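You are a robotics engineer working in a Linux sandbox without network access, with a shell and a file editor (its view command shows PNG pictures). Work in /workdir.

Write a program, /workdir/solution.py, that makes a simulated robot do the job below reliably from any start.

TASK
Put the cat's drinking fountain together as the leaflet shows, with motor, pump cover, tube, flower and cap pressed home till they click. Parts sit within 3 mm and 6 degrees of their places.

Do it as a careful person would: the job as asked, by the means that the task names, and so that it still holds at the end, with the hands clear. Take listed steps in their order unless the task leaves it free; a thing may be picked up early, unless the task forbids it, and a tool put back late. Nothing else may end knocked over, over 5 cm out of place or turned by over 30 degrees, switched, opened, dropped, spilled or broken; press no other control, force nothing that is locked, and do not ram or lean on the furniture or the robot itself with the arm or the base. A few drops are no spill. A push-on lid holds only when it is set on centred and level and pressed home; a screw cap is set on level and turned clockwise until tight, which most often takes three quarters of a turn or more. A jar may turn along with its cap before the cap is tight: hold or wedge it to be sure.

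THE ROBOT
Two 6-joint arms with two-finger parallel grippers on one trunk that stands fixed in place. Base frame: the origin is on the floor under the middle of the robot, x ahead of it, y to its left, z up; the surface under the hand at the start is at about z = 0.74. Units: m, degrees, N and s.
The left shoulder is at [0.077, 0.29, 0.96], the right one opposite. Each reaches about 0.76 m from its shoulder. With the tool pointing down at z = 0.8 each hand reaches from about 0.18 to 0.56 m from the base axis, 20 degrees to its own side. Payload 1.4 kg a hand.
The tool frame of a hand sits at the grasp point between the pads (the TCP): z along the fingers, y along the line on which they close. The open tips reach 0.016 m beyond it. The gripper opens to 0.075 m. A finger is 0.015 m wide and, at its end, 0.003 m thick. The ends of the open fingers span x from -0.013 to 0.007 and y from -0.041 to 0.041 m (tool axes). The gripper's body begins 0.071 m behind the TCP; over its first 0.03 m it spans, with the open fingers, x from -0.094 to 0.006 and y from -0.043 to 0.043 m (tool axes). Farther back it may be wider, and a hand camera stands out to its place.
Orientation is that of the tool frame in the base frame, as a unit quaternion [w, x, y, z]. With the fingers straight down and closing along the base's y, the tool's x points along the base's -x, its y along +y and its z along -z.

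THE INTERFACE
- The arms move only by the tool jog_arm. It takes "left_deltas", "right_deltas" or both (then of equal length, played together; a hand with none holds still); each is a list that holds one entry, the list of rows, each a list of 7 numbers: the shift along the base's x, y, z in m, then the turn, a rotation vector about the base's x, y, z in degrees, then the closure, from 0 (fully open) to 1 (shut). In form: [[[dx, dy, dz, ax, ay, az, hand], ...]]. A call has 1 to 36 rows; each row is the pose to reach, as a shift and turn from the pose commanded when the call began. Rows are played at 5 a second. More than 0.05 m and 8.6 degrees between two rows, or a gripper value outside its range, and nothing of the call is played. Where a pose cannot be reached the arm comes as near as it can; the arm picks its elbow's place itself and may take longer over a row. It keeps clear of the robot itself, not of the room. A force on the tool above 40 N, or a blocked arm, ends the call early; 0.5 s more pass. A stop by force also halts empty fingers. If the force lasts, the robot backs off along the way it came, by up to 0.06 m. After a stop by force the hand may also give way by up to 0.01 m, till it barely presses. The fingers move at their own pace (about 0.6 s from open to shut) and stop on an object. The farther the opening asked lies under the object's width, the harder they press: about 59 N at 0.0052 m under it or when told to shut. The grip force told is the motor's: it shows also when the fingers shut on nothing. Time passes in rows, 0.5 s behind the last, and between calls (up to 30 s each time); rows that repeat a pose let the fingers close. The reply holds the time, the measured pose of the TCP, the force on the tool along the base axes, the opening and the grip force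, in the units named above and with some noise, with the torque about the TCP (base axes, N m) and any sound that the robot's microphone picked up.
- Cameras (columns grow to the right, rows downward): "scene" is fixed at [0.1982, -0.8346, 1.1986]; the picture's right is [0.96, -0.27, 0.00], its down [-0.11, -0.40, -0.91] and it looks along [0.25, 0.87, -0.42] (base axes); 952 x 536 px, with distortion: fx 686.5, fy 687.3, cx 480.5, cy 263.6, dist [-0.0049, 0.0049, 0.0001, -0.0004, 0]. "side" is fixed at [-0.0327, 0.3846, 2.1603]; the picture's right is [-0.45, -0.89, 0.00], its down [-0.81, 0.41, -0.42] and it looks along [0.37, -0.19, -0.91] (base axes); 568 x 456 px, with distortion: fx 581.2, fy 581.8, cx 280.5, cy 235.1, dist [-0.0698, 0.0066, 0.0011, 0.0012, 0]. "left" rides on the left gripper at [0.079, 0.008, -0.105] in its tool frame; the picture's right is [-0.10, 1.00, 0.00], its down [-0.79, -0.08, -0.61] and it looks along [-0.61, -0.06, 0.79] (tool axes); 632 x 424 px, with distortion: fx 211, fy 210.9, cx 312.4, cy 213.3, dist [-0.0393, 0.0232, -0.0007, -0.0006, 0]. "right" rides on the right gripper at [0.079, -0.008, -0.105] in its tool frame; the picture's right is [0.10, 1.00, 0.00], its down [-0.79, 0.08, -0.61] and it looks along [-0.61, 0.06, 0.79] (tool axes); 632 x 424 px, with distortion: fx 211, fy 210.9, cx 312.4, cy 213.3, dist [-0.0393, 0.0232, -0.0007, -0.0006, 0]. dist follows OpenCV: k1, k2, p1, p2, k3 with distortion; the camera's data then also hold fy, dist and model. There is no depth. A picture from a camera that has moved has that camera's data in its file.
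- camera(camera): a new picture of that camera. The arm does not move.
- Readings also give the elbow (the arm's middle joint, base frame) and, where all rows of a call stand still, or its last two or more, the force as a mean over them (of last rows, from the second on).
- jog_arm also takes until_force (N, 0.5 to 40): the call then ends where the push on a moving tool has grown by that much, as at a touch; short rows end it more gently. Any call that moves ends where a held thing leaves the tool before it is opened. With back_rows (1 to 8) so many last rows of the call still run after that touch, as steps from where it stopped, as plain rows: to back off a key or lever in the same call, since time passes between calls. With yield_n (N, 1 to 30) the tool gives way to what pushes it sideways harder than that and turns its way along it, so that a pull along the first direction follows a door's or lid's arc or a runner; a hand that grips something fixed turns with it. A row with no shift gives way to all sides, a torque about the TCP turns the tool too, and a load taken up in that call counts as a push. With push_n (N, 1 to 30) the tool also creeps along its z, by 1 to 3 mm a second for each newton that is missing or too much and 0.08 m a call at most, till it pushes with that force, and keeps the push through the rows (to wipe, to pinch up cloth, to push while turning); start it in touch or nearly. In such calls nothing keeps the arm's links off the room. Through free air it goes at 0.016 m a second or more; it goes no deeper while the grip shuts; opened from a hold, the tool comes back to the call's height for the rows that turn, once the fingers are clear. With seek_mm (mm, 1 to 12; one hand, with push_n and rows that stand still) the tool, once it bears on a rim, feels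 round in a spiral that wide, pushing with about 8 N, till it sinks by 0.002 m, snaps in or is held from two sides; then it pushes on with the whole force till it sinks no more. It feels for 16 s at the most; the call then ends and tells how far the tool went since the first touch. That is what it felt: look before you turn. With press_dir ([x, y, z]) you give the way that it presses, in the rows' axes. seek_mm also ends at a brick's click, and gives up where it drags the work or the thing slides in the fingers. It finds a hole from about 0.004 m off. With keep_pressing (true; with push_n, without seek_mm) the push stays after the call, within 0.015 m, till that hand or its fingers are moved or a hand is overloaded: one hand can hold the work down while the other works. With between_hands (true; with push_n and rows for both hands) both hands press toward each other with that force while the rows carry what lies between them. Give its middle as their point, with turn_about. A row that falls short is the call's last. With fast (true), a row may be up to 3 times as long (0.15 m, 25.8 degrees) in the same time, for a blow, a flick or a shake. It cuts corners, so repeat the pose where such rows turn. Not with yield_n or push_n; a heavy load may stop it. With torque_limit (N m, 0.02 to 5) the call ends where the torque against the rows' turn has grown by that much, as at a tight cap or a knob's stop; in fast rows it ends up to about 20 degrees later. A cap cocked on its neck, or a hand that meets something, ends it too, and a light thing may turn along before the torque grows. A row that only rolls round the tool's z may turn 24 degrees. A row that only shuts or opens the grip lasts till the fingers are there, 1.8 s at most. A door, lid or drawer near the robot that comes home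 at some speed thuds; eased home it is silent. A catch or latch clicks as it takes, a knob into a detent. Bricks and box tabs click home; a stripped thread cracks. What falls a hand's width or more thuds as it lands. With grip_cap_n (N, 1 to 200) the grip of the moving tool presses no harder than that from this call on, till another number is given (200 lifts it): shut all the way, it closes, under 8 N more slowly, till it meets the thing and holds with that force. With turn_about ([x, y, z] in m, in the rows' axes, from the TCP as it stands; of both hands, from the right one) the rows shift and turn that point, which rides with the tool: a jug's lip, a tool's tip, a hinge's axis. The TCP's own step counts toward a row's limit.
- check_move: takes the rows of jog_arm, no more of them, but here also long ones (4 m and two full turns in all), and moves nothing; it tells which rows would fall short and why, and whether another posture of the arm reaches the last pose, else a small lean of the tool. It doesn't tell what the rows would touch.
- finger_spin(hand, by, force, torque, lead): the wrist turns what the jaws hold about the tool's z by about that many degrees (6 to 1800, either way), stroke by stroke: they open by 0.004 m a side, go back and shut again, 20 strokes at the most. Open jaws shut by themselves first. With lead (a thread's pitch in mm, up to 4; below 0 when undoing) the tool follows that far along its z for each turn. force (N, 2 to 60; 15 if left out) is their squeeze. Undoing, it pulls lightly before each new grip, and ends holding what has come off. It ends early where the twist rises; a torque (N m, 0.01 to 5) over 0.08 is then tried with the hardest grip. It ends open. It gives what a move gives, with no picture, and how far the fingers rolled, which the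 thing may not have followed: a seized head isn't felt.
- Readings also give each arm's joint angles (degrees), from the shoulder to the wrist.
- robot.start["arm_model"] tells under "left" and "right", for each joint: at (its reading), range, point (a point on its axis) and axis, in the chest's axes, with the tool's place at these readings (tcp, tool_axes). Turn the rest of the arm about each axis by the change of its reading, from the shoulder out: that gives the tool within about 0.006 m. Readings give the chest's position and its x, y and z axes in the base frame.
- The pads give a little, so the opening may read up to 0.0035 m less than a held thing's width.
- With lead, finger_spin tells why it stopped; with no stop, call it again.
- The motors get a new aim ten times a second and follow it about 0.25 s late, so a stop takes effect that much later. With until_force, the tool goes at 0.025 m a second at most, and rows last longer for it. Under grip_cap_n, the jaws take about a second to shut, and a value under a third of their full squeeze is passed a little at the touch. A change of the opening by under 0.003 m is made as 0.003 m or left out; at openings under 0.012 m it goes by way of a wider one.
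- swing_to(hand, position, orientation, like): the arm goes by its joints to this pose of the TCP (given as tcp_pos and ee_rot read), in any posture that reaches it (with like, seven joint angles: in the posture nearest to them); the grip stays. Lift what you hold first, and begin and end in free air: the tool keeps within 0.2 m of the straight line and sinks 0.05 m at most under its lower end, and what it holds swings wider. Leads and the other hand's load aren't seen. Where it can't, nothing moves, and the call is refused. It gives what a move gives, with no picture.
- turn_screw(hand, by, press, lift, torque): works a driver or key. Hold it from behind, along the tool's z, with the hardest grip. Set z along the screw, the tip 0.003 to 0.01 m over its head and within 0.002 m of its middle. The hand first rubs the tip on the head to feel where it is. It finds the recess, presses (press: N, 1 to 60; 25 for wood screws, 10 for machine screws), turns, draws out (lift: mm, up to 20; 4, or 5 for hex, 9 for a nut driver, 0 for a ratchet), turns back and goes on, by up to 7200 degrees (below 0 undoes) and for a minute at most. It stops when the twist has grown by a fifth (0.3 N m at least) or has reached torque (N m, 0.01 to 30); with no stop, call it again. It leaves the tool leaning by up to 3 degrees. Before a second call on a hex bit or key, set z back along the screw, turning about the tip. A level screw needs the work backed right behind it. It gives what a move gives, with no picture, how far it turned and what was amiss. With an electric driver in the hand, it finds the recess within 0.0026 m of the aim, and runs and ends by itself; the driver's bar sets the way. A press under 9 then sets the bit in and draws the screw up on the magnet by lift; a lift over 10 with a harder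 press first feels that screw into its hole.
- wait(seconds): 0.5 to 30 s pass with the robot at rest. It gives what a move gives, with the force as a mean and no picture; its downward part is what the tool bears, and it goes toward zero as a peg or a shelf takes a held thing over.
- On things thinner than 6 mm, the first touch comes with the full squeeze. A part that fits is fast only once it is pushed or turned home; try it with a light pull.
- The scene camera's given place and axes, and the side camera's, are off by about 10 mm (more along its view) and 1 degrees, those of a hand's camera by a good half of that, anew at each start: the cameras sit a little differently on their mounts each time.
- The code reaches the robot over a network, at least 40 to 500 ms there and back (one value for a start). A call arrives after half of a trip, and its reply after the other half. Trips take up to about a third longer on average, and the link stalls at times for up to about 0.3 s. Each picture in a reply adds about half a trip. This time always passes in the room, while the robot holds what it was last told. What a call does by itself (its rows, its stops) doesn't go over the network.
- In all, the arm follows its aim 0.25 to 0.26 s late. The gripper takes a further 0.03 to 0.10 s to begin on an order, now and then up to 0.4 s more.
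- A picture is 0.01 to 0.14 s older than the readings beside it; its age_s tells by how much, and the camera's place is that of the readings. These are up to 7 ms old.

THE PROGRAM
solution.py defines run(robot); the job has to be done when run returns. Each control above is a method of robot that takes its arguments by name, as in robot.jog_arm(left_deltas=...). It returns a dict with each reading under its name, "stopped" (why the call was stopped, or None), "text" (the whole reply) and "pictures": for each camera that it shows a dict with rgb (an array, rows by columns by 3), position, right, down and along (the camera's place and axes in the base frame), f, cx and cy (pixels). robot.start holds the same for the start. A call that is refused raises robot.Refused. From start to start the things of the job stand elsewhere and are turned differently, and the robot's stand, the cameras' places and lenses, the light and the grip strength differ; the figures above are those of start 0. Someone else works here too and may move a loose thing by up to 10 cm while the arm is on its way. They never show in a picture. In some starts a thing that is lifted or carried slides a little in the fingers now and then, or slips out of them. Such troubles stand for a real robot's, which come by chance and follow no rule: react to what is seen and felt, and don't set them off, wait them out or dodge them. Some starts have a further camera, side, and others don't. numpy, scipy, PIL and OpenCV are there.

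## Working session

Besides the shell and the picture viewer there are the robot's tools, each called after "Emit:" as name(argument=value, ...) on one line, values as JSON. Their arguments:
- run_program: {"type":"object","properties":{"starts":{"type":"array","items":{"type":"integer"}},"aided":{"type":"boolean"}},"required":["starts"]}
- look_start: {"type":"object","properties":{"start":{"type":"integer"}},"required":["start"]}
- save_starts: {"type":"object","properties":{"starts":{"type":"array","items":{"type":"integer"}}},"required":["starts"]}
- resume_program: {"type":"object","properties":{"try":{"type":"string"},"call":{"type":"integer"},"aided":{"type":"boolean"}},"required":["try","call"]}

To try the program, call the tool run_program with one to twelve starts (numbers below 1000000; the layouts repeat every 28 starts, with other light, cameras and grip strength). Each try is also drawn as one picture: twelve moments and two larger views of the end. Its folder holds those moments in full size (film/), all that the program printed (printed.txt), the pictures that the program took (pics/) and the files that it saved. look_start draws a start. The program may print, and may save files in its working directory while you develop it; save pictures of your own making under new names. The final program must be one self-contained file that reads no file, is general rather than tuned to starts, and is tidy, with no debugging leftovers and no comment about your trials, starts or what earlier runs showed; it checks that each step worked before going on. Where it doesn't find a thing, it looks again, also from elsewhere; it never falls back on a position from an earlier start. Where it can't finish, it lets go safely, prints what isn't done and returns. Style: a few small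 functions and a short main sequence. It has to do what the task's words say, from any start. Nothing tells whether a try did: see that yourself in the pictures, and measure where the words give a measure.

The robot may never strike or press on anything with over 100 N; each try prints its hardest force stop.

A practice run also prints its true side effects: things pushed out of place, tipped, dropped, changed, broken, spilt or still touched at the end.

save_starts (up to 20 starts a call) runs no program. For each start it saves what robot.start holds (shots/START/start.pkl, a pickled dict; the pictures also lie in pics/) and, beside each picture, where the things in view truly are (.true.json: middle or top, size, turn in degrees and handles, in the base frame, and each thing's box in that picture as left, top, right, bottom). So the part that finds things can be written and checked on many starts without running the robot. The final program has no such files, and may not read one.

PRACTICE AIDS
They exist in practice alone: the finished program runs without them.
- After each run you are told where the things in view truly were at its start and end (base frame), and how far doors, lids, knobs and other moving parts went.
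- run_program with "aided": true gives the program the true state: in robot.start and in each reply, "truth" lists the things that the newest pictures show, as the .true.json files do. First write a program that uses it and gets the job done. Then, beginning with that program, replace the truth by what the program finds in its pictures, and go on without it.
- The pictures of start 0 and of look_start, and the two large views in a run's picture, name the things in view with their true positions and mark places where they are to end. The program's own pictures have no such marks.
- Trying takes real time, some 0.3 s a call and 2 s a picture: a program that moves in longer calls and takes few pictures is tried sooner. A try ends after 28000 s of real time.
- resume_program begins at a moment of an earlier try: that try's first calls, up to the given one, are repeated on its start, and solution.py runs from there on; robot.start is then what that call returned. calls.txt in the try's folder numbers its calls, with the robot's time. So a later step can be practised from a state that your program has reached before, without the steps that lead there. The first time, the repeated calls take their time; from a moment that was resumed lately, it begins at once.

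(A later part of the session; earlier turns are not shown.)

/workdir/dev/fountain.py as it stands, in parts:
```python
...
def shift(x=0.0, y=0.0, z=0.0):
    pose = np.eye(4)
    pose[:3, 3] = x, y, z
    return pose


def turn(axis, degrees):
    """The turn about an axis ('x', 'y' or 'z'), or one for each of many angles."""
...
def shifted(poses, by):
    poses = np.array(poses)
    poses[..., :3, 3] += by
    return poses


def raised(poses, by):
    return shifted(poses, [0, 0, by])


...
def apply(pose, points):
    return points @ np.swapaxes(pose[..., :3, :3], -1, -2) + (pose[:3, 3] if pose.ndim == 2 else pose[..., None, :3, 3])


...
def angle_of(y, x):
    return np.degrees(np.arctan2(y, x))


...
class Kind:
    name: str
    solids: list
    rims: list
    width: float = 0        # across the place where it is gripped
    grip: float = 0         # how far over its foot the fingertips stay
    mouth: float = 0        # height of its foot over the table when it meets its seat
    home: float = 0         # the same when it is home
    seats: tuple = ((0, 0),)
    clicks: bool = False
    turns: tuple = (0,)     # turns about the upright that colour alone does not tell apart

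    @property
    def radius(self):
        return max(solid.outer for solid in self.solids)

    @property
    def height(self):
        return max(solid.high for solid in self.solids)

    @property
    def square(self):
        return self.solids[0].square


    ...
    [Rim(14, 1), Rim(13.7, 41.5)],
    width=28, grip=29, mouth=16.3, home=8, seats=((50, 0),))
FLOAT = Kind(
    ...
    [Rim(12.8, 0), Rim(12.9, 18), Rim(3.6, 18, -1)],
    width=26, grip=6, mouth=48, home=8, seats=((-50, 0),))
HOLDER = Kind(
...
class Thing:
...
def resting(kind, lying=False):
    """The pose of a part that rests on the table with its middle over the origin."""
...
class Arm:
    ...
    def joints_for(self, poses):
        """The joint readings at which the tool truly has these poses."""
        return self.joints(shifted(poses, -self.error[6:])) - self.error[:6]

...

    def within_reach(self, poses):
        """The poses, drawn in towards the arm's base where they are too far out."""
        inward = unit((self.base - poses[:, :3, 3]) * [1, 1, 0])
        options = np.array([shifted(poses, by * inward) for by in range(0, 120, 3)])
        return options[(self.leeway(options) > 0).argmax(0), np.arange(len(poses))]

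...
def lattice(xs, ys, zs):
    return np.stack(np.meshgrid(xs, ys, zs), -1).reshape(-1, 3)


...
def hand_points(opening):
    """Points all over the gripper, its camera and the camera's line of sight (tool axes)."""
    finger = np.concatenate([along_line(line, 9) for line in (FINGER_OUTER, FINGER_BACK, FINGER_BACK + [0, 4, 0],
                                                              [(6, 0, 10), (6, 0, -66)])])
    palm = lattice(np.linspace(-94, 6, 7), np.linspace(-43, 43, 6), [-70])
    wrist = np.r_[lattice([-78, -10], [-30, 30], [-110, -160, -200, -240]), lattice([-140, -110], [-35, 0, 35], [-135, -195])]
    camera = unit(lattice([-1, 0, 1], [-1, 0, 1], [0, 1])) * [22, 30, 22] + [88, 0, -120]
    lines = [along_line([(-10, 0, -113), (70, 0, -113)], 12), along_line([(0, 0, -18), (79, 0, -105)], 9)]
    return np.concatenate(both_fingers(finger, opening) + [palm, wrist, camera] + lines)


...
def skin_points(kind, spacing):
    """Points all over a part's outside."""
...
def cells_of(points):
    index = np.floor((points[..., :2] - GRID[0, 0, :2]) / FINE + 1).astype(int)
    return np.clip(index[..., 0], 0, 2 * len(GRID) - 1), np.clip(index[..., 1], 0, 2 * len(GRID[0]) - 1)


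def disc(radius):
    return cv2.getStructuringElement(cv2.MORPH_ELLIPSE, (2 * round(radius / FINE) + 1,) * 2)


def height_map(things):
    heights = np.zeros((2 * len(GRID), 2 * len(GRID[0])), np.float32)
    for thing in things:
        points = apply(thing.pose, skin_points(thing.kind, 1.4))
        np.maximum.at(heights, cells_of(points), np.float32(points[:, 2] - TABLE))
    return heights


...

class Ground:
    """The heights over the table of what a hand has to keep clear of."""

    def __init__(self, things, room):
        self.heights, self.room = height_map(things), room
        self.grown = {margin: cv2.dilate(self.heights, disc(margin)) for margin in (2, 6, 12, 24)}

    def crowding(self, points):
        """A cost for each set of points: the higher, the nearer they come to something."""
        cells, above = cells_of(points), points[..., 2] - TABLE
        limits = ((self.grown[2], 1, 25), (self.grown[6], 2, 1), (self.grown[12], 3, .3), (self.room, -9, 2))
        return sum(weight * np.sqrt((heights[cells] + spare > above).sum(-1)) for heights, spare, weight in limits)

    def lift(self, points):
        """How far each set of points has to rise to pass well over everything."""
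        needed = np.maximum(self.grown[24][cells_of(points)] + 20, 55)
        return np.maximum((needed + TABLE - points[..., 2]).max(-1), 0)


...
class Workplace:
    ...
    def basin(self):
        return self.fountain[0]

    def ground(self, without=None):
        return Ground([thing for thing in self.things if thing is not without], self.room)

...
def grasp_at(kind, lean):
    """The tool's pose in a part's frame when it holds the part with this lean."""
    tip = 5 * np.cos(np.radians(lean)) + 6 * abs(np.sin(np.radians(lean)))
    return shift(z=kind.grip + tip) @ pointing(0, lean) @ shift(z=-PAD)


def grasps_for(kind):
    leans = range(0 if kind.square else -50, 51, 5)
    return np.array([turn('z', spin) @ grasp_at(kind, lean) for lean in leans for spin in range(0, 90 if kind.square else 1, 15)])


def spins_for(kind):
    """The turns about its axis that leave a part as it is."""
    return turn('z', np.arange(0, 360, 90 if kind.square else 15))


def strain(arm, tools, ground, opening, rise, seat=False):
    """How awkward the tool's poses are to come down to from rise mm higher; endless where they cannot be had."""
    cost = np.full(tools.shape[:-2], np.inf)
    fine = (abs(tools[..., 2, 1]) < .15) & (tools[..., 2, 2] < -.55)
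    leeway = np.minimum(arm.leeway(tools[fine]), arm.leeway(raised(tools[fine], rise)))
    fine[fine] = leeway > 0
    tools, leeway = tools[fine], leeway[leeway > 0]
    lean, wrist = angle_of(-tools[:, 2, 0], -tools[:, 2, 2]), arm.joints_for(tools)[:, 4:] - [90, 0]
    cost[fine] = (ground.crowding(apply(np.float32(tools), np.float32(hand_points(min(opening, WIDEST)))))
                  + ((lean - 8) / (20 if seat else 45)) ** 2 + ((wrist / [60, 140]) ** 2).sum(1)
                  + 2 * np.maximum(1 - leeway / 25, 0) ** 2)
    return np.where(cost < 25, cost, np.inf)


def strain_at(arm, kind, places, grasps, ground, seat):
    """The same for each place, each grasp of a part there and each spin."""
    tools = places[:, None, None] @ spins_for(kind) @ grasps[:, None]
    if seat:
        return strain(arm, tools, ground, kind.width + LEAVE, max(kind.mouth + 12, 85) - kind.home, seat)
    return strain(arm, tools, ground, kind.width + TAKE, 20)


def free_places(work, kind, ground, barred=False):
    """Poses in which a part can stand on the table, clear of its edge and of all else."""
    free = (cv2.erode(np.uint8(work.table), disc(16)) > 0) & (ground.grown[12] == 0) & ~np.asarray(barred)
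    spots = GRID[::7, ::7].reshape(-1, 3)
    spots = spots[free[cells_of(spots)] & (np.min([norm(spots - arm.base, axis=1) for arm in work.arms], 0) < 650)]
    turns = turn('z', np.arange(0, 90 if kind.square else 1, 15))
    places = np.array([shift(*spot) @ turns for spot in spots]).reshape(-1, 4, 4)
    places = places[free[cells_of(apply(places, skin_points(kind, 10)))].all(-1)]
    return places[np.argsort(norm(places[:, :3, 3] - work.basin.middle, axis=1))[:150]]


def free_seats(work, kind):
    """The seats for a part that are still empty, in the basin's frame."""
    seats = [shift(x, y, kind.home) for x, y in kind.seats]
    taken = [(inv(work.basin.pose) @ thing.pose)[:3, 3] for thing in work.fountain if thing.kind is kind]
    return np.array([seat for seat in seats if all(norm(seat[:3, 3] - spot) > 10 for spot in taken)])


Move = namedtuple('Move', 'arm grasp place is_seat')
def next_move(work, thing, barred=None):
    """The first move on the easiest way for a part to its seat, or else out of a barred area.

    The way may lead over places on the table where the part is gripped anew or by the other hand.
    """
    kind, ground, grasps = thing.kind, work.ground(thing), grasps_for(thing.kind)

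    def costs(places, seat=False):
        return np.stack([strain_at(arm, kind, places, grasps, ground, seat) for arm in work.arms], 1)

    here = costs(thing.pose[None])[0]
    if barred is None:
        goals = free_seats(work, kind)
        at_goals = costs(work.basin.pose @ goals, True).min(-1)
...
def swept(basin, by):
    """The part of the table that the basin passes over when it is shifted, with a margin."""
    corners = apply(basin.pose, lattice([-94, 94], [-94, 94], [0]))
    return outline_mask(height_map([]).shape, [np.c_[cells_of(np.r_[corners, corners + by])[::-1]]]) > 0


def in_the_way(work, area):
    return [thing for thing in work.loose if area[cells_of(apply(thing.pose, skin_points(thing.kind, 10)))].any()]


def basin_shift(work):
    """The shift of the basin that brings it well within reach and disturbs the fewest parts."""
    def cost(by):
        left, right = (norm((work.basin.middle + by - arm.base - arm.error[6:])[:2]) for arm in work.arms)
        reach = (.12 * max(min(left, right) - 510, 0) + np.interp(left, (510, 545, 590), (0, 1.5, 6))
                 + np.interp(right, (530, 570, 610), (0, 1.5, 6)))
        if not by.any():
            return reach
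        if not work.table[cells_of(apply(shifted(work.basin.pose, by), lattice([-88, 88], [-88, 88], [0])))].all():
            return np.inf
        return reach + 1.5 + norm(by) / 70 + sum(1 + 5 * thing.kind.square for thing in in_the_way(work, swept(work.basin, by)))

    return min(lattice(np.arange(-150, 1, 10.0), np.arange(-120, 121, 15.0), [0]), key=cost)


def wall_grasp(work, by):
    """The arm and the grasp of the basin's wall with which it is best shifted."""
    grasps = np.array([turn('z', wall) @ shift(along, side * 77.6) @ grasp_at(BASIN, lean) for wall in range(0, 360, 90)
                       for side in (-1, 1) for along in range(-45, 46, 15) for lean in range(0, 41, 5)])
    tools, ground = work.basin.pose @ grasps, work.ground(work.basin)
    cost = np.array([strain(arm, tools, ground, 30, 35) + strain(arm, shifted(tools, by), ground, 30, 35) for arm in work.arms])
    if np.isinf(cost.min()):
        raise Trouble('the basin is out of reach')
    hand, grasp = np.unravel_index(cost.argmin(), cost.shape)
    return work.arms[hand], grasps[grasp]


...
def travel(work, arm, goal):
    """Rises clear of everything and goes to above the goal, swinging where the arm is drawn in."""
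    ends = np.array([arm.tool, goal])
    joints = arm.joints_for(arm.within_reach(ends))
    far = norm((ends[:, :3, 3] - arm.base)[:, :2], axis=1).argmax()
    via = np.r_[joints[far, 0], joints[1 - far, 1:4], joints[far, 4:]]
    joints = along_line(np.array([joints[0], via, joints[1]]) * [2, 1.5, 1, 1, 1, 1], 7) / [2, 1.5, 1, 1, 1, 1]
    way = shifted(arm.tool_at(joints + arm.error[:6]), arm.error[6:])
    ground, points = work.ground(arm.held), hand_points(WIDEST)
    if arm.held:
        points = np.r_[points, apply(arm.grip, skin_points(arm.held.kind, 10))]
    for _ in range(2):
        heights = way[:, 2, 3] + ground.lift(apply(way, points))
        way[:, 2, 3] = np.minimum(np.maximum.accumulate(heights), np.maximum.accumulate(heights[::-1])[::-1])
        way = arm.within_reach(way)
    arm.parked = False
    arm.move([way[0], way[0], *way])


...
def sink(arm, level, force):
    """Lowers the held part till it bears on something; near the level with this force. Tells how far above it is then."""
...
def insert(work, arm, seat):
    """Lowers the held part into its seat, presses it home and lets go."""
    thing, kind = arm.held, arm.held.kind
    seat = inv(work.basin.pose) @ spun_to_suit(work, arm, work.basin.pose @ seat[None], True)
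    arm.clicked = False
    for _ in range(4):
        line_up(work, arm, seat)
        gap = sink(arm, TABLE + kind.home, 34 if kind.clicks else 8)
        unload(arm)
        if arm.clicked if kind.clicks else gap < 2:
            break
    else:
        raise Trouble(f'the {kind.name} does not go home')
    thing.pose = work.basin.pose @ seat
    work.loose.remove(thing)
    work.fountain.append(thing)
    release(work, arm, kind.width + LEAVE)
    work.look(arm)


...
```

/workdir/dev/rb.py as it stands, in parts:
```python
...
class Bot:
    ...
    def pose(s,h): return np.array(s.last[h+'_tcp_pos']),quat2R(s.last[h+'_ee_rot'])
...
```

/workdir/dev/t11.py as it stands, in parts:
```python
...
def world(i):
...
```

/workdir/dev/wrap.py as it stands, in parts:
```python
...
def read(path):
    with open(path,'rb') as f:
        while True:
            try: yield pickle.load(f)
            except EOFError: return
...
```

```bash
cd /workdir; cat > dev/ed.py <<'E'
def sub(f,a,b,all=False):
    f='/workdir/src/'+[n for n in __import__('os').listdir('/workdir/src') if n.startswith(f+'_')][0]
    s=open(f).read();assert a in s,(f,a);assert all or s.count(a)==1,(f,a,s.count(a));open(f,'w').write(s.replace(a,b))
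def put(f,start,end,new):
    """replaces from the line starting with start up to (not including) end"""
    f='/workdir/src/'+[n for n in __import__('os').listdir('/workdir/src') if n.startswith(f+'_')][0]
    s=open(f).read();i=s.index(start);j=s.index(end,i+1) if end else len(s);open(f,'w').write(s[:i]+new+s[j:])
E
cd dev; python - <<'E'
from ed import *
sub('g',"[(0, 0, -18), (79, 0, -105)]","[(16, 0, -35), (79, 0, -105)]")
put('i','def grasps_for','def spins_for','''def grasps_for(thing):
    kind = thing.kind
    leans = range(-120, 121, 5) if thing.lying else range(0 if kind.square else -50, 51, 5)
    return np.array([turn('z', spin) @ grasp_at(kind, lean) for lean in leans for spin in range(0, 90 if kind.square else 1, 15)])


''')
put('i','def strain(','def free_seats','''def strain(arm, tools, ground, opening, rise, seat=False):
    """How awkward the tool's poses are to come down to from rise mm higher; endless where they cannot be had."""
    cost = np.full(len(tools), np.inf)
    leeway = np.minimum(arm.leeway(tools), arm.leeway(raised(tools, rise)))
    fine = leeway > 0
    tools = tools[fine]
    lean, wrist = angle_of(-tools[:, 2, 0], -tools[:, 2, 2]), arm.joints_for(tools)[:, 4:] - [90, 0]
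    cost[fine] = (ground.crowding(apply(np.float32(tools), np.float32(hand_points(min(opening, WIDEST)))))
                  + ((lean - 8) / (14 if seat else 45)) ** 2 + ((wrist / [60, 140]) ** 2).sum(1)
                  + 2 * np.maximum(1 - leeway[fine] / 25, 0) ** 2)
    return np.where(cost < 25, cost, np.inf)


def strain_at(arm, kind, places, grasps, ground, seat=False):
    """The same for each place, each grasp of a part there and each spin, if the fingers point down and close level."""
    holds = spins_for(kind) @ grasps[:, None]
    upward = np.einsum('pi,gsij->jpgs', places[:, 2, :3], holds[..., :3, 1:3])
    place, grasp, spin = fine = np.nonzero((abs(upward[0]) < .15) & (upward[1] < -.55))
    opening, rise = (LEAVE, max(kind.mouth + 12, 85) - kind.home) if seat else (TAKE, 20)
    cost = np.full(upward.shape[1:], np.inf)
    cost[fine] = strain(arm, raised(places[place] @ holds[grasp, spin], kind.drop * seat), ground, kind.width + opening, rise, seat)
    return cost


def free_places(work, thing, ground, barred=False):
    """Poses in which a part can rest on the table, clear of its edge and of all else."""
    kind = thing.kind
    free = (cv2.erode(np.uint8(work.table), disc(16)) > 0) & (ground.grown[12] == 0) & ~np.asarray(barred)
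    spots = GRID[::7, ::7].reshape(-1, 3) * [1, 1, 0]
    spots = spots[free[cells_of(spots)] & (np.min([norm((spots - arm.base)[:, :2], axis=1) for arm in work.arms], 0) < 580)]
    rests = list(turn('z', np.arange(0, 90 if kind.square else 1, 15)) @ resting(kind))
    if thing.lying:
        rests += list(turn('z', np.arange(0, 360, 30)) @ resting(kind, True))
    skin, found = skin_points(kind, 10), []
    for rest in rests:
        places = shifted(np.tile(rest, (len(spots), 1, 1)), spots)
        places = places[free[cells_of(apply(places, skin))].all(-1)]
        places = places[np.argsort(norm(places[:, :3, 3] - (work.basin.middle + thing.middle) / 2, axis=1))]
        found.append(places[:100 if kind.square else 200] if rest[2, 2] > .6 else places[:120:4])
    return np.concatenate(found)


''')
sub('i',"grasps_for(thing.kind)","grasps_for(thing)")
sub('i',"free_places(work, kind, ground","free_places(work, thing, ground",True)
sub('b',"    seats: tuple","    drop: float = 0         # how far over that it is let go, where the fingers have no room\n    seats: tuple")
E
cat > t12.py <<'E'
from t11 import *
w=world(19)
for k in STEPS[:6]: w.fountain.append(Thing(k,w.basin.pose@free_seats(w,k)[0]))
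for yaw in range(0,360,45):
  for t in w.fountain: t.pose=shift(480,30)@turn('z',yaw)@inv(w.basin.pose)@t.pose if t is not w.basin else t.pose
  w.basin.pose=shift(480,30,740)@turn('z',yaw)
  for t,k in zip(w.fountain[1:],STEPS): t.pose=w.basin.pose@shift(*k.seats[0],k.home)
  g=Ground(w.fountain,w.room);o=[]
  for k,ds in((FLOAT,(0,10,15,20,25,30)),(CARTRIDGE,(0,))):
    G=grasps_for(Thing(k,np.eye(4)))
    for d in ds:
        c=strain_at(w.arms[0],k,(w.basin.pose@shift(*k.seats[0],k.home+d))[None],G,g,True)[0];i,j=np.unravel_index(c.argmin(),c.shape)
        o.append('%d:%.1f(%d,%d)'%(d,c.min(),-50+5*i,15*j))
  print(yaw,*o)
E
python t12.py
```

```text
0 0:inf(-50,0) 10:inf(-50,0) 15:1.6(15,0) 20:1.5(15,0) 25:0.9(10,0) 30:1.0(10,0) 0:13.8(20,345)
45 0:inf(-50,0) 10:inf(-50,0) 15:3.0(20,0) 20:2.4(15,0) 25:2.1(10,0) 30:2.2(5,0) 0:9.3(20,345)
90 0:inf(-50,0) 10:inf(-50,0) 15:inf(-50,0) 20:inf(-50,0) 25:5.0(20,195) 30:4.6(20,195) 0:5.2(15,180)
135 0:inf(-50,0) 10:inf(-50,0) 15:inf(-50,0) 20:inf(-50,0) 25:5.4(20,165) 30:5.3(20,165) 0:4.3(10,180)
180 0:inf(-50,0) 10:inf(-50,0) 15:inf(-50,0) 20:inf(-50,0) 25:11.4(20,165) 30:11.1(20,165) 0:5.3(10,180)
225 0:inf(-50,0) 10:inf(-50,0) 15:inf(-50,0) 20:inf(-50,0) 25:6.6(20,165) 30:6.1(20,165) 0:5.5(10,180)
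270 0:inf(-50,0) 10:inf(-50,0) 15:2.2(20,0) 20:1.6(15,0) 25:1.3(10,0) 30:1.3(10,0) 0:7.2(20,15)
315 0:inf(-50,0) 10:inf(-50,0) 15:1.9(20,0) 20:1.3(15,0) 25:0.8(10,0) 30:0.8(10,0) 0:7.9(20,345)
```

```bash
cd /workdir/dev; python - <<'E'
from ed import *
sub('b',"width=26, grip=6, mouth=48, home=8,","width=26, grip=8, mouth=48, home=8, drop=25,")
sub('b',"width=28, grip=29","width=28, grip=32")
put('g','class Ground','    def crowding','''class Ground:
    """The heights over the table of what a hand has to keep clear of."""

    def __init__(self, things, room):
        heights, self.room = height_map(things), room
        self.grown = cache(lambda margin: cv2.dilate(heights, disc(margin)))

''')
import re
for f in 'gi':
    p=[x for x in __import__('glob').glob('/workdir/src/%s_*'%f)][0];s=open(p).read();open(p,'w').write(re.sub(r'grown\[(\d+)\]',r'grown(\1)',s))
put('i','def basin_shift','def wall_grasp','''def hindrance(work, basin):
    """How much a fountain in this place is in the way of taking the farthest parts."""
    ground = Ground([basin, Thing(TUBE, raised(basin.pose, TUBE.home))], work.room)
    far = [thing for thing in work.loose if min(arm.distance(thing.middle) for arm in work.arms) > 530 and not thing.lying]
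    return sum(min(10, *(strain_at(arm, thing.kind, thing.pose[None], grasps_for(thing), ground).min() for arm in work.arms))
               for thing in far)


def basin_shift(work):
    """The shift of the basin that brings it well within reach and disturbs the fewest parts."""
    def effort(by):
        left, right = (arm.distance(work.basin.middle + by) for arm in work.arms)
        reach = (.12 * max(min(left, right) - 510, 0) + np.interp(left, (510, 545, 590), (0, 1.5, 7))
                 + np.interp(right, (530, 570, 610), (0, 1.5, 6)))
        if not by.any():
            return reach
        if not work.table[cells_of(apply(shifted(work.basin.pose, by), lattice([-88, 88], [-88, 88], [0])))].all():
            return np.inf
        return reach + 1.5 + norm(by) / 70 + sum(1 + 5 * thing.kind.square for thing in in_the_way(work, swept(work.basin, by)))

    shifts = lattice(np.arange(-150, 1, 10.0), np.arange(-120, 121, 20.0), [0])
    options = sorted(((effort(by), by) for by in shifts), key=lambda option: option[0])[:60]
    return min(options, key=lambda option: option[0] + hindrance(work, Thing(BASIN, shifted(work.basin.pose, option[1]))))[1]


''')
sub('e',"    def within_reach(",'''    def distance(self, points):
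        return norm((points - self.base - self.error[6:])[..., :2], axis=-1)

    def within_reach(''')
sub('i',"norm((spots - arm.base)[:, :2], axis=1)","arm.distance(spots)")
sub('j',"norm((ends[:, :3, 3] - arm.base)[:, :2], axis=1)","arm.distance(ends[:, :3, 3])")
sub('j',"sink(arm, TABLE + kind.home, ","sink(arm, TABLE + kind.home + kind.drop, ")
sub('i',"    lean, wrist = angle_of","    lean, wrist = angle_of")
sub('i',"+ ((lean - 8) / (14 if seat else 45)) ** 2","+ ((lean - 8) / (14 if seat else 45)) ** 2")
E
sed -i 's/(basin_shift(w))/&/' t11.py
python t11.py $(seq 0 13) > o1.txt 2>&1 & python t11.py $(seq 14 27) > o2.txt 2>&1; wait; cat o1.txt o2.txt | sed 's/lter://g;s/otor://g;s/over://;s/eeve://;s/idge:/c:/;s/loat:/f:/;s/lder:/h:/;s/ower://;s/cap://'
```

```text
0 6s [-30. -20.] [508, 542] l20 l40l15 l15 l15 tube:l100r-45l15 c:r15 f:l25 h:l15 r10 r25 r35l10 l15 dish:r25 r25 r25
1 6s [-110.   60.] [540, 496] (eeve l20) (idge r10) (over r15) l25 l20 r10 l20 tube:l100r-45r15 c:r10 f:r20 h:l25 r10 r5 r30 l35 dish:r20 r15 r15
2 5s [-100.   20.] [507, 490] (loat l10) (idge r10) (otor r10) r10 r10 l15 l15 tube:l-45l15 c:r10 f:l10 h:l25 r15 r15 r10 l25 dish:r20 r15 r15
3 5s [-120.    0.] [483, 530] (lter l10) l10 l10 l10 l15 tube:FAIL c:r15 f:l5 h:l20 l10 FAIL r15 l0 dish:r20 r20 r20
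4 6s [-110.   20.] [506, 525] l10 l30 l10 l15 tube:l-45l15 c:r25l10 f:l20 h:l35 r10 r10 l20 r20 dish:r35 r20 r20
5 5s [-20.  20.] [508, 554] (idge r10) l15 l15 l15 l15 tube:l100r-45l15 c:r15 f:l20 h:l15 l-5 r15 r25 l30 dish:r25 l20 r25
6 6s [-90.   0.] [517, 429] (eeve l10) l15 l15 l15 l15 tube:l-50r15 c:r10 f:l25 h:l20 r5 r5 r20 l35 dish:r40r10 r10 r10
7 5s [-60.   0.] [503, 528] (lter r10) l10 l15 l10 l15 tube:l-100l-45l15 c:r15 f:l10 h:l20 r10 r15 l15 l20 dish:r20 r20 r20
8 9s [0. 0.] [505, 557] l15 l15 l15 l40l15 tube:l100r-45l15 c:r20l20 f:r20 h:l25 r10 r25 FAIL l10 dish:r30 r25 r25
9 8s [-80. -20.] [513, 508] (lter r10) l15 l15 l15 l15 tube:l110r-45r15 c:r10 f:r10l15 h:l20 r15 r10 r15 l15 dish:r40r15 r20 r20
10 7s [-110.   60.] [516, 578] (lter l20) (otor l10) l15 l15 l15 l40l15 tube:l105l-45l15 c:r25 f:l25 h:FAIL r15 r45l10 r25 l20 dish:r40 r30 r30
11 8s [-110.   60.] [530, 476] (eeve l25) (idge l10) (lter r15) l15 l20 l30 l20 tube:l-55l20 c:r15 f:r20 h:l30 r35r5 r15 r10 r15 dish:r50r15 r15 r15
12 4s [0. 0.] [421, 484] l5 l10 l10 l5 tube:r-45l10 c:r10 f:l10 h:l10 l10 r10 r35l10 l10 dish:r15 r15 r25
13 4s [-110.   20.] [517, 413] (otor r10) r10 r10 l15 l15 tube:r-45r10 c:r10 f:l10 h:l20 r10 r10 r10 l25 dish:r15 r10 r10
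14 6s [-110.  -20.] [430, 527] (loat l10) (otor r10) r15 l10 l10 l10 tube:l95l-50l10 c:r10 f:l10 h:l20 r10 r20 r30 l20 dish:r20 r20 r20
15 6s [-100.   20.] [505, 481] (lter r20) l15 l35r10 l15 l10 tube:r-45r15 c:r10 f:r15l10 h:l15 r10 r10 r35r15 r15 dish:r20 r15 r15
16 7s [-100.    0.] [510, 540] (over l10) l15 l15 l15 l15 tube:l-120r-45l15 c:r10 f:l30l20 h:l20 r25 r15 r25 l25 dish:r45r20 l20 r25
17 2s [0. 0.] [533, 508] r15 l20 l15 l20 tube:l-45r15 c:r10 f:r20 h:l20 r10 r15 r10 l25 dish:r15 r20 r20
18 5s [-110.   20.] [513, 426] (lter r5) (otor r10) r10 r10 l15 r15 tube:l-45r10 c:r10 f:r10l10 h:l20 r5 r5 r15 r10 dish:r30 r10 r10
19 4s [0. 0.] [439, 547] l10 l10 l10 l15 tube:l-45l10 c:l20 f:l20 h:l15 r10 r30 r35l10 l10 dish:r25 r25 r25
20 7s [-130.    0.] [461, 540] (otor l10) (idge r10) (lter l10) l10 l10 l10 l10 tube:l-95l-45l10 c:r15 f:l10 h:l35l15 l5 r20 r25 l5 dish:r30 r25 r25
21 7s [-120.  -80.] [616, 527] (idge r10) (lter r10) (lter l10) l25r15 l15r15 l35 l35 tube:l-55r20 c:r20l35 f:FAIL h:l40 r20 r40r10 l35 r25 dish:r45r20 r20 r20
22 6s [-40.   0.] [509, 535] r20 l35l15 l15 l15 tube:l-55l15 c:r20 f:l35l10 h:l15 r10 r20 r40l15 l20 dish:r20 r25 r20
23 6s [-100.   20.] [513, 455] (ower l10) l15 r10 l15 l15 tube:l95r-45r10 c:r35r10 f:r20 h:l25 r10 r15 r25 l30 dish:r10 l20 r10
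24 6s [-100.    0.] [545, 471] (ower l10) l20 l20 l20 l20 tube:l-45r10 c:r10 f:r20 h:l45l25 r10 r25 r5 l35 dish:r35r15 l25 r15
25 5s [-90.   0.] [534, 481] (idge r10) r10 l20 l20 l20 tube:l100r-45r15 c:r10 f:r20 h:l20 r5 r10 l20 l30 dish:r15 r15 r15
26 9s [-120.   60.] [513, 588] (otor l10) (eeve l10) (tube l110) l15 l15 l15 l15 tube:l100l-50l15 c:r10l15 f:r25 h:l25 r20 r30 r30 l40l20 dish:r30 r10l20 r10l20
27 7s [0. 0.] [451, 665] l20 l10 l10 l10 tube:l-55l10 c:l20 f:r10l5 h:l15 r10l5 l15 l5 l20 dish:r15l10 l30 l10
```

Emit:
run_program(starts=[19,12,2,17], aided=true)

```text
start 19: the program ran to its end; ended at 93 s after 37 calls; force stops 0; side effects: fountain pump is still touched; picture: runs/012_start19/film.png
truly, at the start (base frame, m): fountain basin middle [0.445, 0.089, 0.775], turned -4.0 degrees; pump rotor middle [0.371, 0.234, 0.754], turned -170.0 degrees; pump sleeve middle [0.438, 0.402, 0.756], turned -19.0 degrees; level float middle [0.424, -0.116, 0.749], turned 100.0 degrees; mineral cartridge middle [0.414, -0.032, 0.761], turned -8.0 degrees; filter holder middle [0.582, 0.445, 0.753], turned -80.0 degrees; carbon filter middle [0.287, 0.078, 0.748], turned 94.0 degrees; carbon filter middle [0.554, -0.127, 0.748], turned -6.0 degrees; carbon filter middle [0.534, -0.041, 0.748], turned 85.0 degrees; carbon filter middle [0.31, -0.049, 0.748], turned 37.0 degrees; drinking dish middle [0.618, -0.317, 0.757], turned 148.0 degrees; pump motor middle [0.434, 0.244, 0.755], turned -6.0 degrees; pump cover middle [0.529, 0.218, 0.757], turned 18.0 degrees; riser tube middle [0.382, 0.503, 0.752], turned -115.0 degrees; flower spout middle [0.417, -0.323, 0.753], turned 77.0 degrees; bubbler cap middle [0.361, -0.201, 0.748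], turned 173.0 degrees
truly, at the end (base frame, m): fountain basin middle [0.445, 0.089, 0.775], turned -4.0 degrees; pump rotor middle [0.371, 0.234, 0.754], turned -170.0 degrees; pump sleeve middle [0.438, 0.402, 0.756], turned -19.0 degrees; level float middle [0.424, -0.116, 0.749], turned 100.0 degrees; mineral cartridge middle [0.414, -0.032, 0.761], turned -8.0 degrees; filter holder middle [0.582, 0.445, 0.753], turned -80.0 degrees; carbon filter middle [0.287, 0.078, 0.748], turned 94.0 degrees; carbon filter middle [0.554, -0.127, 0.748], turned -6.0 degrees; carbon filter middle [0.534, -0.041, 0.748], turned 85.0 degrees; carbon filter middle [0.31, -0.049, 0.748], turned 37.0 degrees; drinking dish middle [0.618, -0.317, 0.757], turned 148.0 degrees; pump motor middle [0.433, 0.244, 0.757], turned -1.0 degrees; pump cover middle [0.529, 0.218, 0.757], turned 18.0 degrees; riser tube middle [0.382, 0.503, 0.752], turned -115.0 degrees; flower spout middle [0.417, -0.323, 0.753], turned 77.0 degrees; bubbler cap middle [0.361, -0.201, 0.748], turned 173.0 degrees
fountain.Trouble: the motor slipped out
calls 37 real 78 cpu 15

start 12: the program ran to its end; ended at 316 s after 203 calls; force stops 0; side effects: none; picture: runs/012_start12/film.png
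truly, at the start (base frame, m): fountain basin middle [0.397, 0.048, 0.775], turned -79.0 degrees; pump rotor middle [0.449, 0.496, 0.754], turned -90.0 degrees; pump sleeve middle [0.249, 0.098, 0.756], turned -136.0 degrees; level float middle [0.527, 0.111, 0.749], turned -162.0 degrees; mineral cartridge middle [0.267, -0.354, 0.761], turned -42.0 degrees; filter holder middle [0.451, 0.317, 0.753], turned -90.0 degrees; carbon filter middle [0.393, -0.095, 0.748], turned -80.0 degrees; carbon filter middle [0.281, -0.084, 0.748], turned 177.0 degrees; carbon filter middle [0.491, -0.098, 0.748], turned -85.0 degrees; carbon filter middle [0.479, 0.193, 0.748], turned -79.0 degrees; drinking dish middle [0.433, -0.227, 0.757], turned -87.0 degrees; pump motor middle [0.398, 0.186, 0.755], turned 95.0 degrees; pump cover middle [0.311, 0.204, 0.757], turned 132.0 degrees; riser tube middle [0.305, 0.34, 0.752], turned -122.0 degrees; flower spout middle [0.384, -0.403, 0.753], turned 122.0 degrees; bubbler cap middle [0.64, -0.223, 0.748], turned -168.0 degrees
truly, at the end (base frame, m): fountain basin middle [0.397, 0.048, 0.775], turned -79.0 degrees; pump rotor middle [0.398, 0.048, 0.775], turned -154.0 degrees; pump sleeve middle [0.249, 0.098, 0.756], turned -136.0 degrees; level float middle [0.527, 0.111, 0.749], turned -162.0 degrees; mineral cartridge middle [0.267, -0.354, 0.761], turned -42.0 degrees; filter holder middle [0.451, 0.317, 0.753], turned -90.0 degrees; carbon filter middle [0.393, -0.095, 0.748], turned -80.0 degrees; carbon filter middle [0.281, -0.084, 0.748], turned 177.0 degrees; carbon filter middle [0.491, -0.098, 0.748], turned -85.0 degrees; carbon filter middle [0.479, 0.193, 0.748], turned -79.0 degrees; drinking dish middle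 [0.433, -0.227, 0.757], turned -87.0 degrees; pump motor middle [0.397, 0.048, 0.763], turned -29.0 degrees; pump cover middle [0.397, 0.048, 0.789], turned 113.0 degrees; riser tube middle [0.305, 0.34, 0.752], turned -122.0 degrees; flower spout middle [0.384, -0.403, 0.753], turned 122.0 degrees; bubbler cap middle [0.64, -0.223, 0.748], turned -168.0 degrees
fountain.Trouble: the fingers did not close on the sleeve
calls 203 real 257 cpu 20

start 2: the program ran to its end; ended at 432 s after 209 calls; force stops 0; side effects: fountain rotor is still touched; picture: runs/012_start2/film.png
truly, at the start (base frame, m): fountain basin middle [0.558, -0.034, 0.775], turned -94.0 degrees; pump rotor middle [0.375, 0.11, 0.754], turned -36.0 degrees; pump sleeve middle [0.506, 0.117, 0.756], turned -50.0 degrees; level float middle [0.389, 0.052, 0.749], turned 39.0 degrees; mineral cartridge middle [0.391, -0.053, 0.761], turned -22.0 degrees; filter holder middle [0.638, 0.303, 0.753], turned 89.0 degrees; carbon filter middle [0.457, -0.16, 0.748], turned 100.0 degrees; carbon filter middle [0.583, -0.17, 0.748], turned -171.0 degrees; carbon filter middle [0.499, -0.277, 0.748], turned -88.0 degrees; carbon filter middle [0.612, 0.106, 0.748], turned -46.0 degrees; drinking dish middle [0.591, -0.422, 0.757], turned 0.0 degrees; pump motor middle [0.387, -0.12, 0.755], turned -157.0 degrees; pump cover middle [0.415, 0.21, 0.757], turned 131.0 degrees; riser tube middle [0.454, 0.294, 0.752], turned -157.0 degrees; flower spout middle [0.422, -0.349, 0.753], turned 59.0 degrees; bubbler cap middle [0.366, -0.21, 0.748], turned 119.0 degrees
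truly, at the end (base frame, m): fountain basin middle [0.459, -0.028, 0.775], turned -90.0 degrees; pump rotor middle [0.374, 0.11, 0.773], turned -36.0 degrees; pump sleeve middle [0.506, 0.117, 0.756], turned -50.0 degrees; level float middle [0.372, 0.39, 0.749], turned 96.0 degrees; mineral cartridge middle [0.346, 0.473, 0.761], turned 53.0 degrees; filter holder middle [0.638, 0.303, 0.753], turned 89.0 degrees; carbon filter middle [0.457, -0.16, 0.748], turned 100.0 degrees; carbon filter middle [0.583, -0.17, 0.748], turned -171.0 degrees; carbon filter middle [0.499, -0.277, 0.748], turned -88.0 degrees; carbon filter middle [0.612, 0.106, 0.748], turned -46.0 degrees; drinking dish middle [0.591, -0.422, 0.757], turned 0.0 degrees; pump motor middle [0.459, -0.028, 0.763], turned -114.0 degrees; pump cover middle [0.415, 0.21, 0.757], turned 131.0 degrees; riser tube middle [0.454, 0.294, 0.752], turned -157.0 degrees; flower spout middle [0.422, -0.349, 0.753], turned 59.0 degrees; bubbler cap middle [0.366, -0.21, 0.748], turned 119.0 degrees
fountain.Trouble: the rotor lies badly in the fingers
calls 209 real 299 cpu 26

start 17: the program ran to its end; ended at 863 s after 505 calls; force stops 0; side effects: fountain filter1 is still touched; picture: runs/012_start17/film.png
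truly, at the start (base frame, m): fountain basin middle [0.485, -0.021, 0.775], turned -103.0 degrees; pump rotor middle [0.335, 0.355, 0.754], turned 19.0 degrees; pump sleeve middle [0.368, 0.445, 0.756], turned 7.0 degrees; level float middle [0.38, -0.238, 0.749], turned -53.0 degrees; mineral cartridge middle [0.327, -0.184, 0.761], turned -19.0 degrees; filter holder middle [0.582, 0.345, 0.753], turned -68.0 degrees; carbon filter middle [0.322, -0.055, 0.748], turned -71.0 degrees; carbon filter middle [0.49, -0.193, 0.748], turned -172.0 degrees; carbon filter middle [0.552, -0.238, 0.748], turned 171.0 degrees; carbon filter middle [0.433, 0.192, 0.748], turned -155.0 degrees; drinking dish middle [0.567, -0.362, 0.757], turned -4.0 degrees; pump motor middle [0.347, 0.051, 0.755], turned -104.0 degrees; pump cover middle [0.338, 0.238, 0.757], turned 46.0 degrees; riser tube middle [0.337, 0.138, 0.752], turned 107.0 degrees; flower spout middle [0.365, -0.346, 0.753], turned 123.0 degrees; bubbler cap middle [0.344, -0.129, 0.748], turned -147.0 degrees
truly, at the end (base frame, m): fountain basin middle [0.481, -0.007, 0.775], turned -101.0 degrees; pump rotor middle [0.481, -0.006, 0.775], turned -11.0 degrees; pump sleeve middle [0.482, -0.007, 0.771], turned -80.0 degrees; level float middle [0.491, 0.042, 0.757], turned -76.0 degrees; mineral cartridge middle [0.472, -0.057, 0.772], turned 45.0 degrees; filter holder middle [0.481, -0.007, 0.813], turned -101.0 degrees; carbon filter middle [0.323, -0.056, 0.766], turned -71.0 degrees; carbon filter middle [0.49, -0.193, 0.748], turned -172.0 degrees; carbon filter middle [0.438, -0.037, 0.811], turned 161.0 degrees; carbon filter middle [0.433, 0.192, 0.748], turned -155.0 degrees; drinking dish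 middle [0.567, -0.362, 0.757], turned -4.0 degrees; pump motor middle [0.481, -0.007, 0.763], turned -113.0 degrees; pump cover middle [0.481, -0.007, 0.789], turned 36.0 degrees; riser tube middle [0.481, -0.007, 0.832], turned -102.0 degrees; flower spout middle [0.365, -0.346, 0.753], turned 123.0 degrees; bubbler cap middle [0.344, -0.129, 0.748], turned -147.0 degrees
fountain.Trouble: the filter lies badly in the fingers
calls 505 real 863 cpu 34
```

```bash
cd /workdir/runs; sed -n '/ map/,$p' 012_start19/trace.txt | cut -c1-230 | head -22; echo; tail -32 012_start12/trace.txt | head -14| cut -c1-230; echo;  tail -28 012_start2/trace.txt | head -12 | cut -c1-230
```

```text
#26  map 16 [] basin[-1.  4.] float[0. 4.] cap[1. 3.]  cover[ 1. -3.] filter[0. 3.] flower[1. 3.] motor[ 1. -1.] rotor[ 1. -1.] tridge[0. 3.] sleeve[ 2. -3.] filter[0. 3.] filter[0. 2.] dish[0. 4.] filter[0. 2.] holder[ 1. -2.] tu
#26 NEXT_MOVE  motor[433.2 245.5 754.9] None
#26  plan left lean 10 r 375 joints [  9.  34. 110.  22.  89.  -6.] to [0. 0. 8.] True
#26 PICK  left motor[433.2 245.5 754.9] [-1.8  0.5 28.8]
#27    jog r travel [ 305.  -415.3  969.8] lag [ 0.3 -1.2 -0.2] F -0.3 w 75.0 
#28    jog l travel [430.8 245.9 810.9] lag [-0.5 -0.  -0.9] F -0.1 w 75.0 
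#29    jog l set_fingers [431.5 245.9 811.1] lag [ 0.2 -0.  -0.7] F 0.0 w 56.0 
#30   look l corr [-0.7  0.1  2.2  0.  -0.2  0.1]   basi 382/80 filt 8/50
#31    jog l steer [431.1 245.9 794.6] lag [-0.5  0.7  0.1] F 0.6 w 56.0 
#32   look l corr [-0.1 -0.   0.1  0.1 -0.2  0. ]   basi 271/76
#33    jog l steer [433.5 244.4 768.8] lag [ 1.1 -0.2  0.5] F 0.7 w 56.0 
#34    jog l steer [431.9 245.8 768.4] lag [1.3 0.5 0.3] F 0.7 w 56.0 
#35   look l corr [-0.3 -0.4  0.4  0.  -0.1 -0.1]   basi 107/80
#36    jog l set_fingers [431.2 244.7 768.7] lag [ 0.8 -0.3  0.1] F 0.2 w 38.6 
#37    jog l pick [430.4 245.4 788.5] lag [-0.8  0.7 -0.3] F -1.2 w 30.8 relerr [  2.5  -3.  -17.4] foot 19.4/2 tilt 0.2/0
#37 TROUBLE Trouble the motor slipped out
Traceback (most recent call last):
  File "/workdir/dev/wrap.py", line 97, in main
    try: F.run(P)
         ~~~~~^^^
  File "/workdir/dev/fountain.py", line 1453, in run
    fit_part(work, kind)

#192    jog r steer [249.5  97.5 794.7] lag [0. 0. 0.] F 2.1 w 72.0  right hand out of reach, approached as far as the arm can: row 1 (row 1: the arm would meet the robot's body; short by 0.004 m and 0.0 degrees)
#193    jog r steer [249.5  97.5 794.8] lag [0. 0. 0.] F 1.0 w 72.0  right hand out of reach, approached as far as the arm can: row 1 (row 1: the arm would meet the robot's body; short by 0.007 m and 0.0 degrees)
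#194    jog r steer [249.5  97.5 794.8] lag [0. 0. 0.] F 0.8 w 72.0  right hand out of reach, approached as far as the arm can: row 1 (row 1: the arm would meet the robot's body; short by 0.006 m and 0.0 degrees)
#195    jog r steer [249.4  97.5 794.7] lag [0. 0. 0.] F 0.8 w 72.0  right hand out of reach, approached as far as the arm can: row 1 (row 1: the arm would meet the robot's body; short by 0.007 m and 0.0 degrees)
#196    jog r steer [249.4  97.4 794.7] lag [0. 0. 0.] F 0.6 w 72.0  right hand out of reach, approached as far as the arm can: row 1 (row 1: the arm would meet the robot's body; short by 0.007 m and 0.0 degrees)
#197   look r corr [ 0.2 -0.5  0.3  0.  -0.2 -0.1]   basi 25/100 hold 83/66
#198    jog r steer [249.6  96.9 794.9] lag [0. 0. 0.] F 0.7 w 72.0  right hand out of reach, approached as far as the arm can: row 1 (row 1: the arm would meet the robot's body; short by 0.007 m and 0.0 degrees)
#199    jog r steer [249.5  96.9 794.9] lag [0. 0. 0.] F 0.7 w 72.0  right hand out of reach, approached as far as the arm can: row 1 (row 1: the arm would meet the robot's body; short by 0.007 m and 0.0 degrees)
#200    jog r steer [249.5  96.9 794.9] lag [0. 0. 0.] F 0.5 w 72.0  right hand out of reach, approached as far as the arm can: row 1 (row 1: the arm would meet the robot's body; short by 0.007 m and 0.0 degrees)
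#201    jog r steer [249.5  96.9 794.8] lag [0. 0. 0.] F 0.8 w 72.0  right hand out of reach, approached as far as the arm can: row 1 (row 1: the arm would meet the robot's body; short by 0.007 m and 0.0 degrees)
#202    jog r steer [249.5  96.8 794.8] lag [0. 0. 0.] F 0.4 w 72.0  right hand out of reach, approached as far as the arm can: row 1 (row 1: the arm would meet the robot's body; short by 0.007 m and 0.0 degrees)
#203    jog r set_fingers [248.7  96.8 794.1] lag [-0.8  0.  -0.7] F 0.1 w 0.0 
#203 TROUBLE Trouble the fingers did not close on the sleeve
Traceback (most recent call last):

#206    jog r steer [370.3 110.4 776.9] lag [-0.2  0.6  0.9] F 0.2 w 38.7 
#207    jog r set_fingers [370.  109.7 775.2] lag [-0.5 -0.1 -0.7] F -0.1 w 21.9 
#208    jog r pick [369.  109.2 793.1] lag [-1.  -0.5 -2.1] F -1.1 w 21.9 relerr [ 1.4 -0.3  2.4] foot 16.2/18 tilt 0.3/0
#209   look r corr [ 0.2 -0.3 -0.8 -0.  -0.2 -0. ] held 0.66 relerr [-1.2 -1.8  1.1] foot 17.5/18 tilt 0.5/0 basi 154/67
#209 INSERT  right [ 0.   0.  20.5]
#209 TROUBLE Trouble the rotor lies badly in the fingers
Traceback (most recent call last):
  File "/workdir/dev/wrap.py", line 97, in main
    try: F.run(P)
         ~~~~~^^^
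  File "/workdir/dev/fountain.py", line 1453, in run
    fit_part(work, kind)
```

```bash
cd /workdir/runs; grep -E "PICK|plan|seated|LINE_UP|SINK|TROUBLE|follow|PUT_DOWN|SLIDE" 012_start17/trace.txt | cut -c1-150 | grep -v PICK | head -70
```

```text
#26 SLIDE_BASIN  [-10.  20.   0.]
#41  plan left lean 15 r 375 joints [ 40.  33. 112.  19.  91.  10.] to [0. 0. 8.] True
#51 LINE_UP  left [0. 0. 8.]
#67 SINK left 748.0 34
#81  seated motor off [ 0.1  0.  -0.3] ([0.748, 0.778], 0, -113.0) -101.0
#81  plan left lean 15 r 278 joints [-12.  16. 138.  10.  87.  -4.] to [ 0.   0.  20.5] True
#91 LINE_UP  left [ 0.  -0.  20.5]
#101 SINK left 760.5 8
#113  seated rotor off [-0.   1.  -0.2] ([0.76, 0.789], 0, -11.0) -101.0
#113  plan left lean 15 r 281 joints [ 11.  19. 137.   8.  88.  -2.] to [ 0.  0. 32.] True
#125 LINE_UP  left [ 0.  0. 32.]
#144 SINK left 772.0 34
#159  seated pump cover off [-0.1 -0.1 -0.2] ([0.772, 0.806], 0, 36.0) -101.0
#159  plan left lean 15 r 338 joints [-26.  26. 122.  15.  90.   7.] to [ 0.   0.  14.8] True
#171 LINE_UP  left [ 0.   0.  14.8]
#180 SINK left 754.8 8
#197  seated sleeve off [ 0.   0.  -0.1] ([0.755, 0.787], 0, -80.0) -101.0
#197  plan left lean -45 r 297 joints [  9.  22. 152. -22.  46. -51.] to [316. 312. 740.] False
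#208 PUT_DOWN  left [316. 312. 740.]
#214 SINK left 740.0 3
#222  plan left lean 15 r 255 joints [ -3.   6. 141.  18.  88.  -1.] to [ 0.  0. 54.] True
#233 LINE_UP  left [ 0. -0. 54.]
#250 SINK left 794.0 34
#265  seated tube off [-0.6 -0.5 -0.2] ([0.794, 0.87], 0, -102.0) -101.0
#265  plan right lean 15 r 286 joints [ 23.  19. 131.  19.  92.   2.] to [50.  0.  8.] True
#277 LINE_UP  right [50.  0.  8.]
#290 SINK right 748.0 8
#299  seated cartridge off [0.7 0.1 2.3] ([0.75, 0.793], 2, 45.0) -101.0
#299  plan right lean 10 r 323 joints [ 11.  32. 116.  26.  89.  -5.] to [316.  32. 740.] False
#309 PUT_DOWN  right [316.  32. 740.]
#316 SINK right 740.0 3
#323  plan left lean 15 r 369 joints [ 46.  33. 113.  18.  89.   4.] to [-50.   0.   8.] True
#335 LINE_UP  left [-50.   0.   8.]
#360 SINK left 773.0 8
#362 LINE_UP  left [-50.   0.   8.]
#382 SINK left 773.0 8
#385 LINE_UP  left [-50.   0.   8.]
#404 SINK left 773.0 8
#413  seated float off [ 0.7 -0.   0. ] ([0.748, 0.766], 0, -76.0) -101.0
#413  plan left lean 20 r 524 joints [-5. 58. 67. 33. 89.  4.] to [ 0.  0. 64.] True
#423 LINE_UP  left [ 0.  0. 64.]
#438 SINK left 804.0 8
#455  seated filter holder off [-0.2 -0.2 -4.5] ([0.799, 0.826], 0, -101.0) -101.0
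#455  plan right lean 10 r 497 joints [  8.  70.  43.  62.  83. -41.] to [ 38. -38.  67.] True
#459   follow basin [479.9  -1.9 775.3] -> [479.9  -1.9 775.3] true off [ 1.1 -5.1 -0.3]
#462   follow basin [479.9  -1.9 775.3] -> [479.9  -1.9 775.3] true off [ 1.1 -5.1 -0.3]
#464   follow basin [479.9  -1.9 775.3] -> [479.9  -1.9 775.3] true off [ 1.1 -5.1 -0.3]
#468   follow basin [479.9  -1.9 775.3] -> [479.9  -1.9 775.3] true off [ 1.1 -5.1 -0.3]
#468 LINE_UP  right [ 38. -38.  67.]
#483 SINK right 807.0 8
#493  seated filter off [ 1.1  0.7 -4.6] ([0.802, 0.819], 0, 161.0) -101.0
#493  plan left lean 10 r 437 joints [54. 50. 84. 36. 88. -3.] to [-38. -38.  67.] True
#505 TROUBLE Trouble the filter lies badly in the fingers
```

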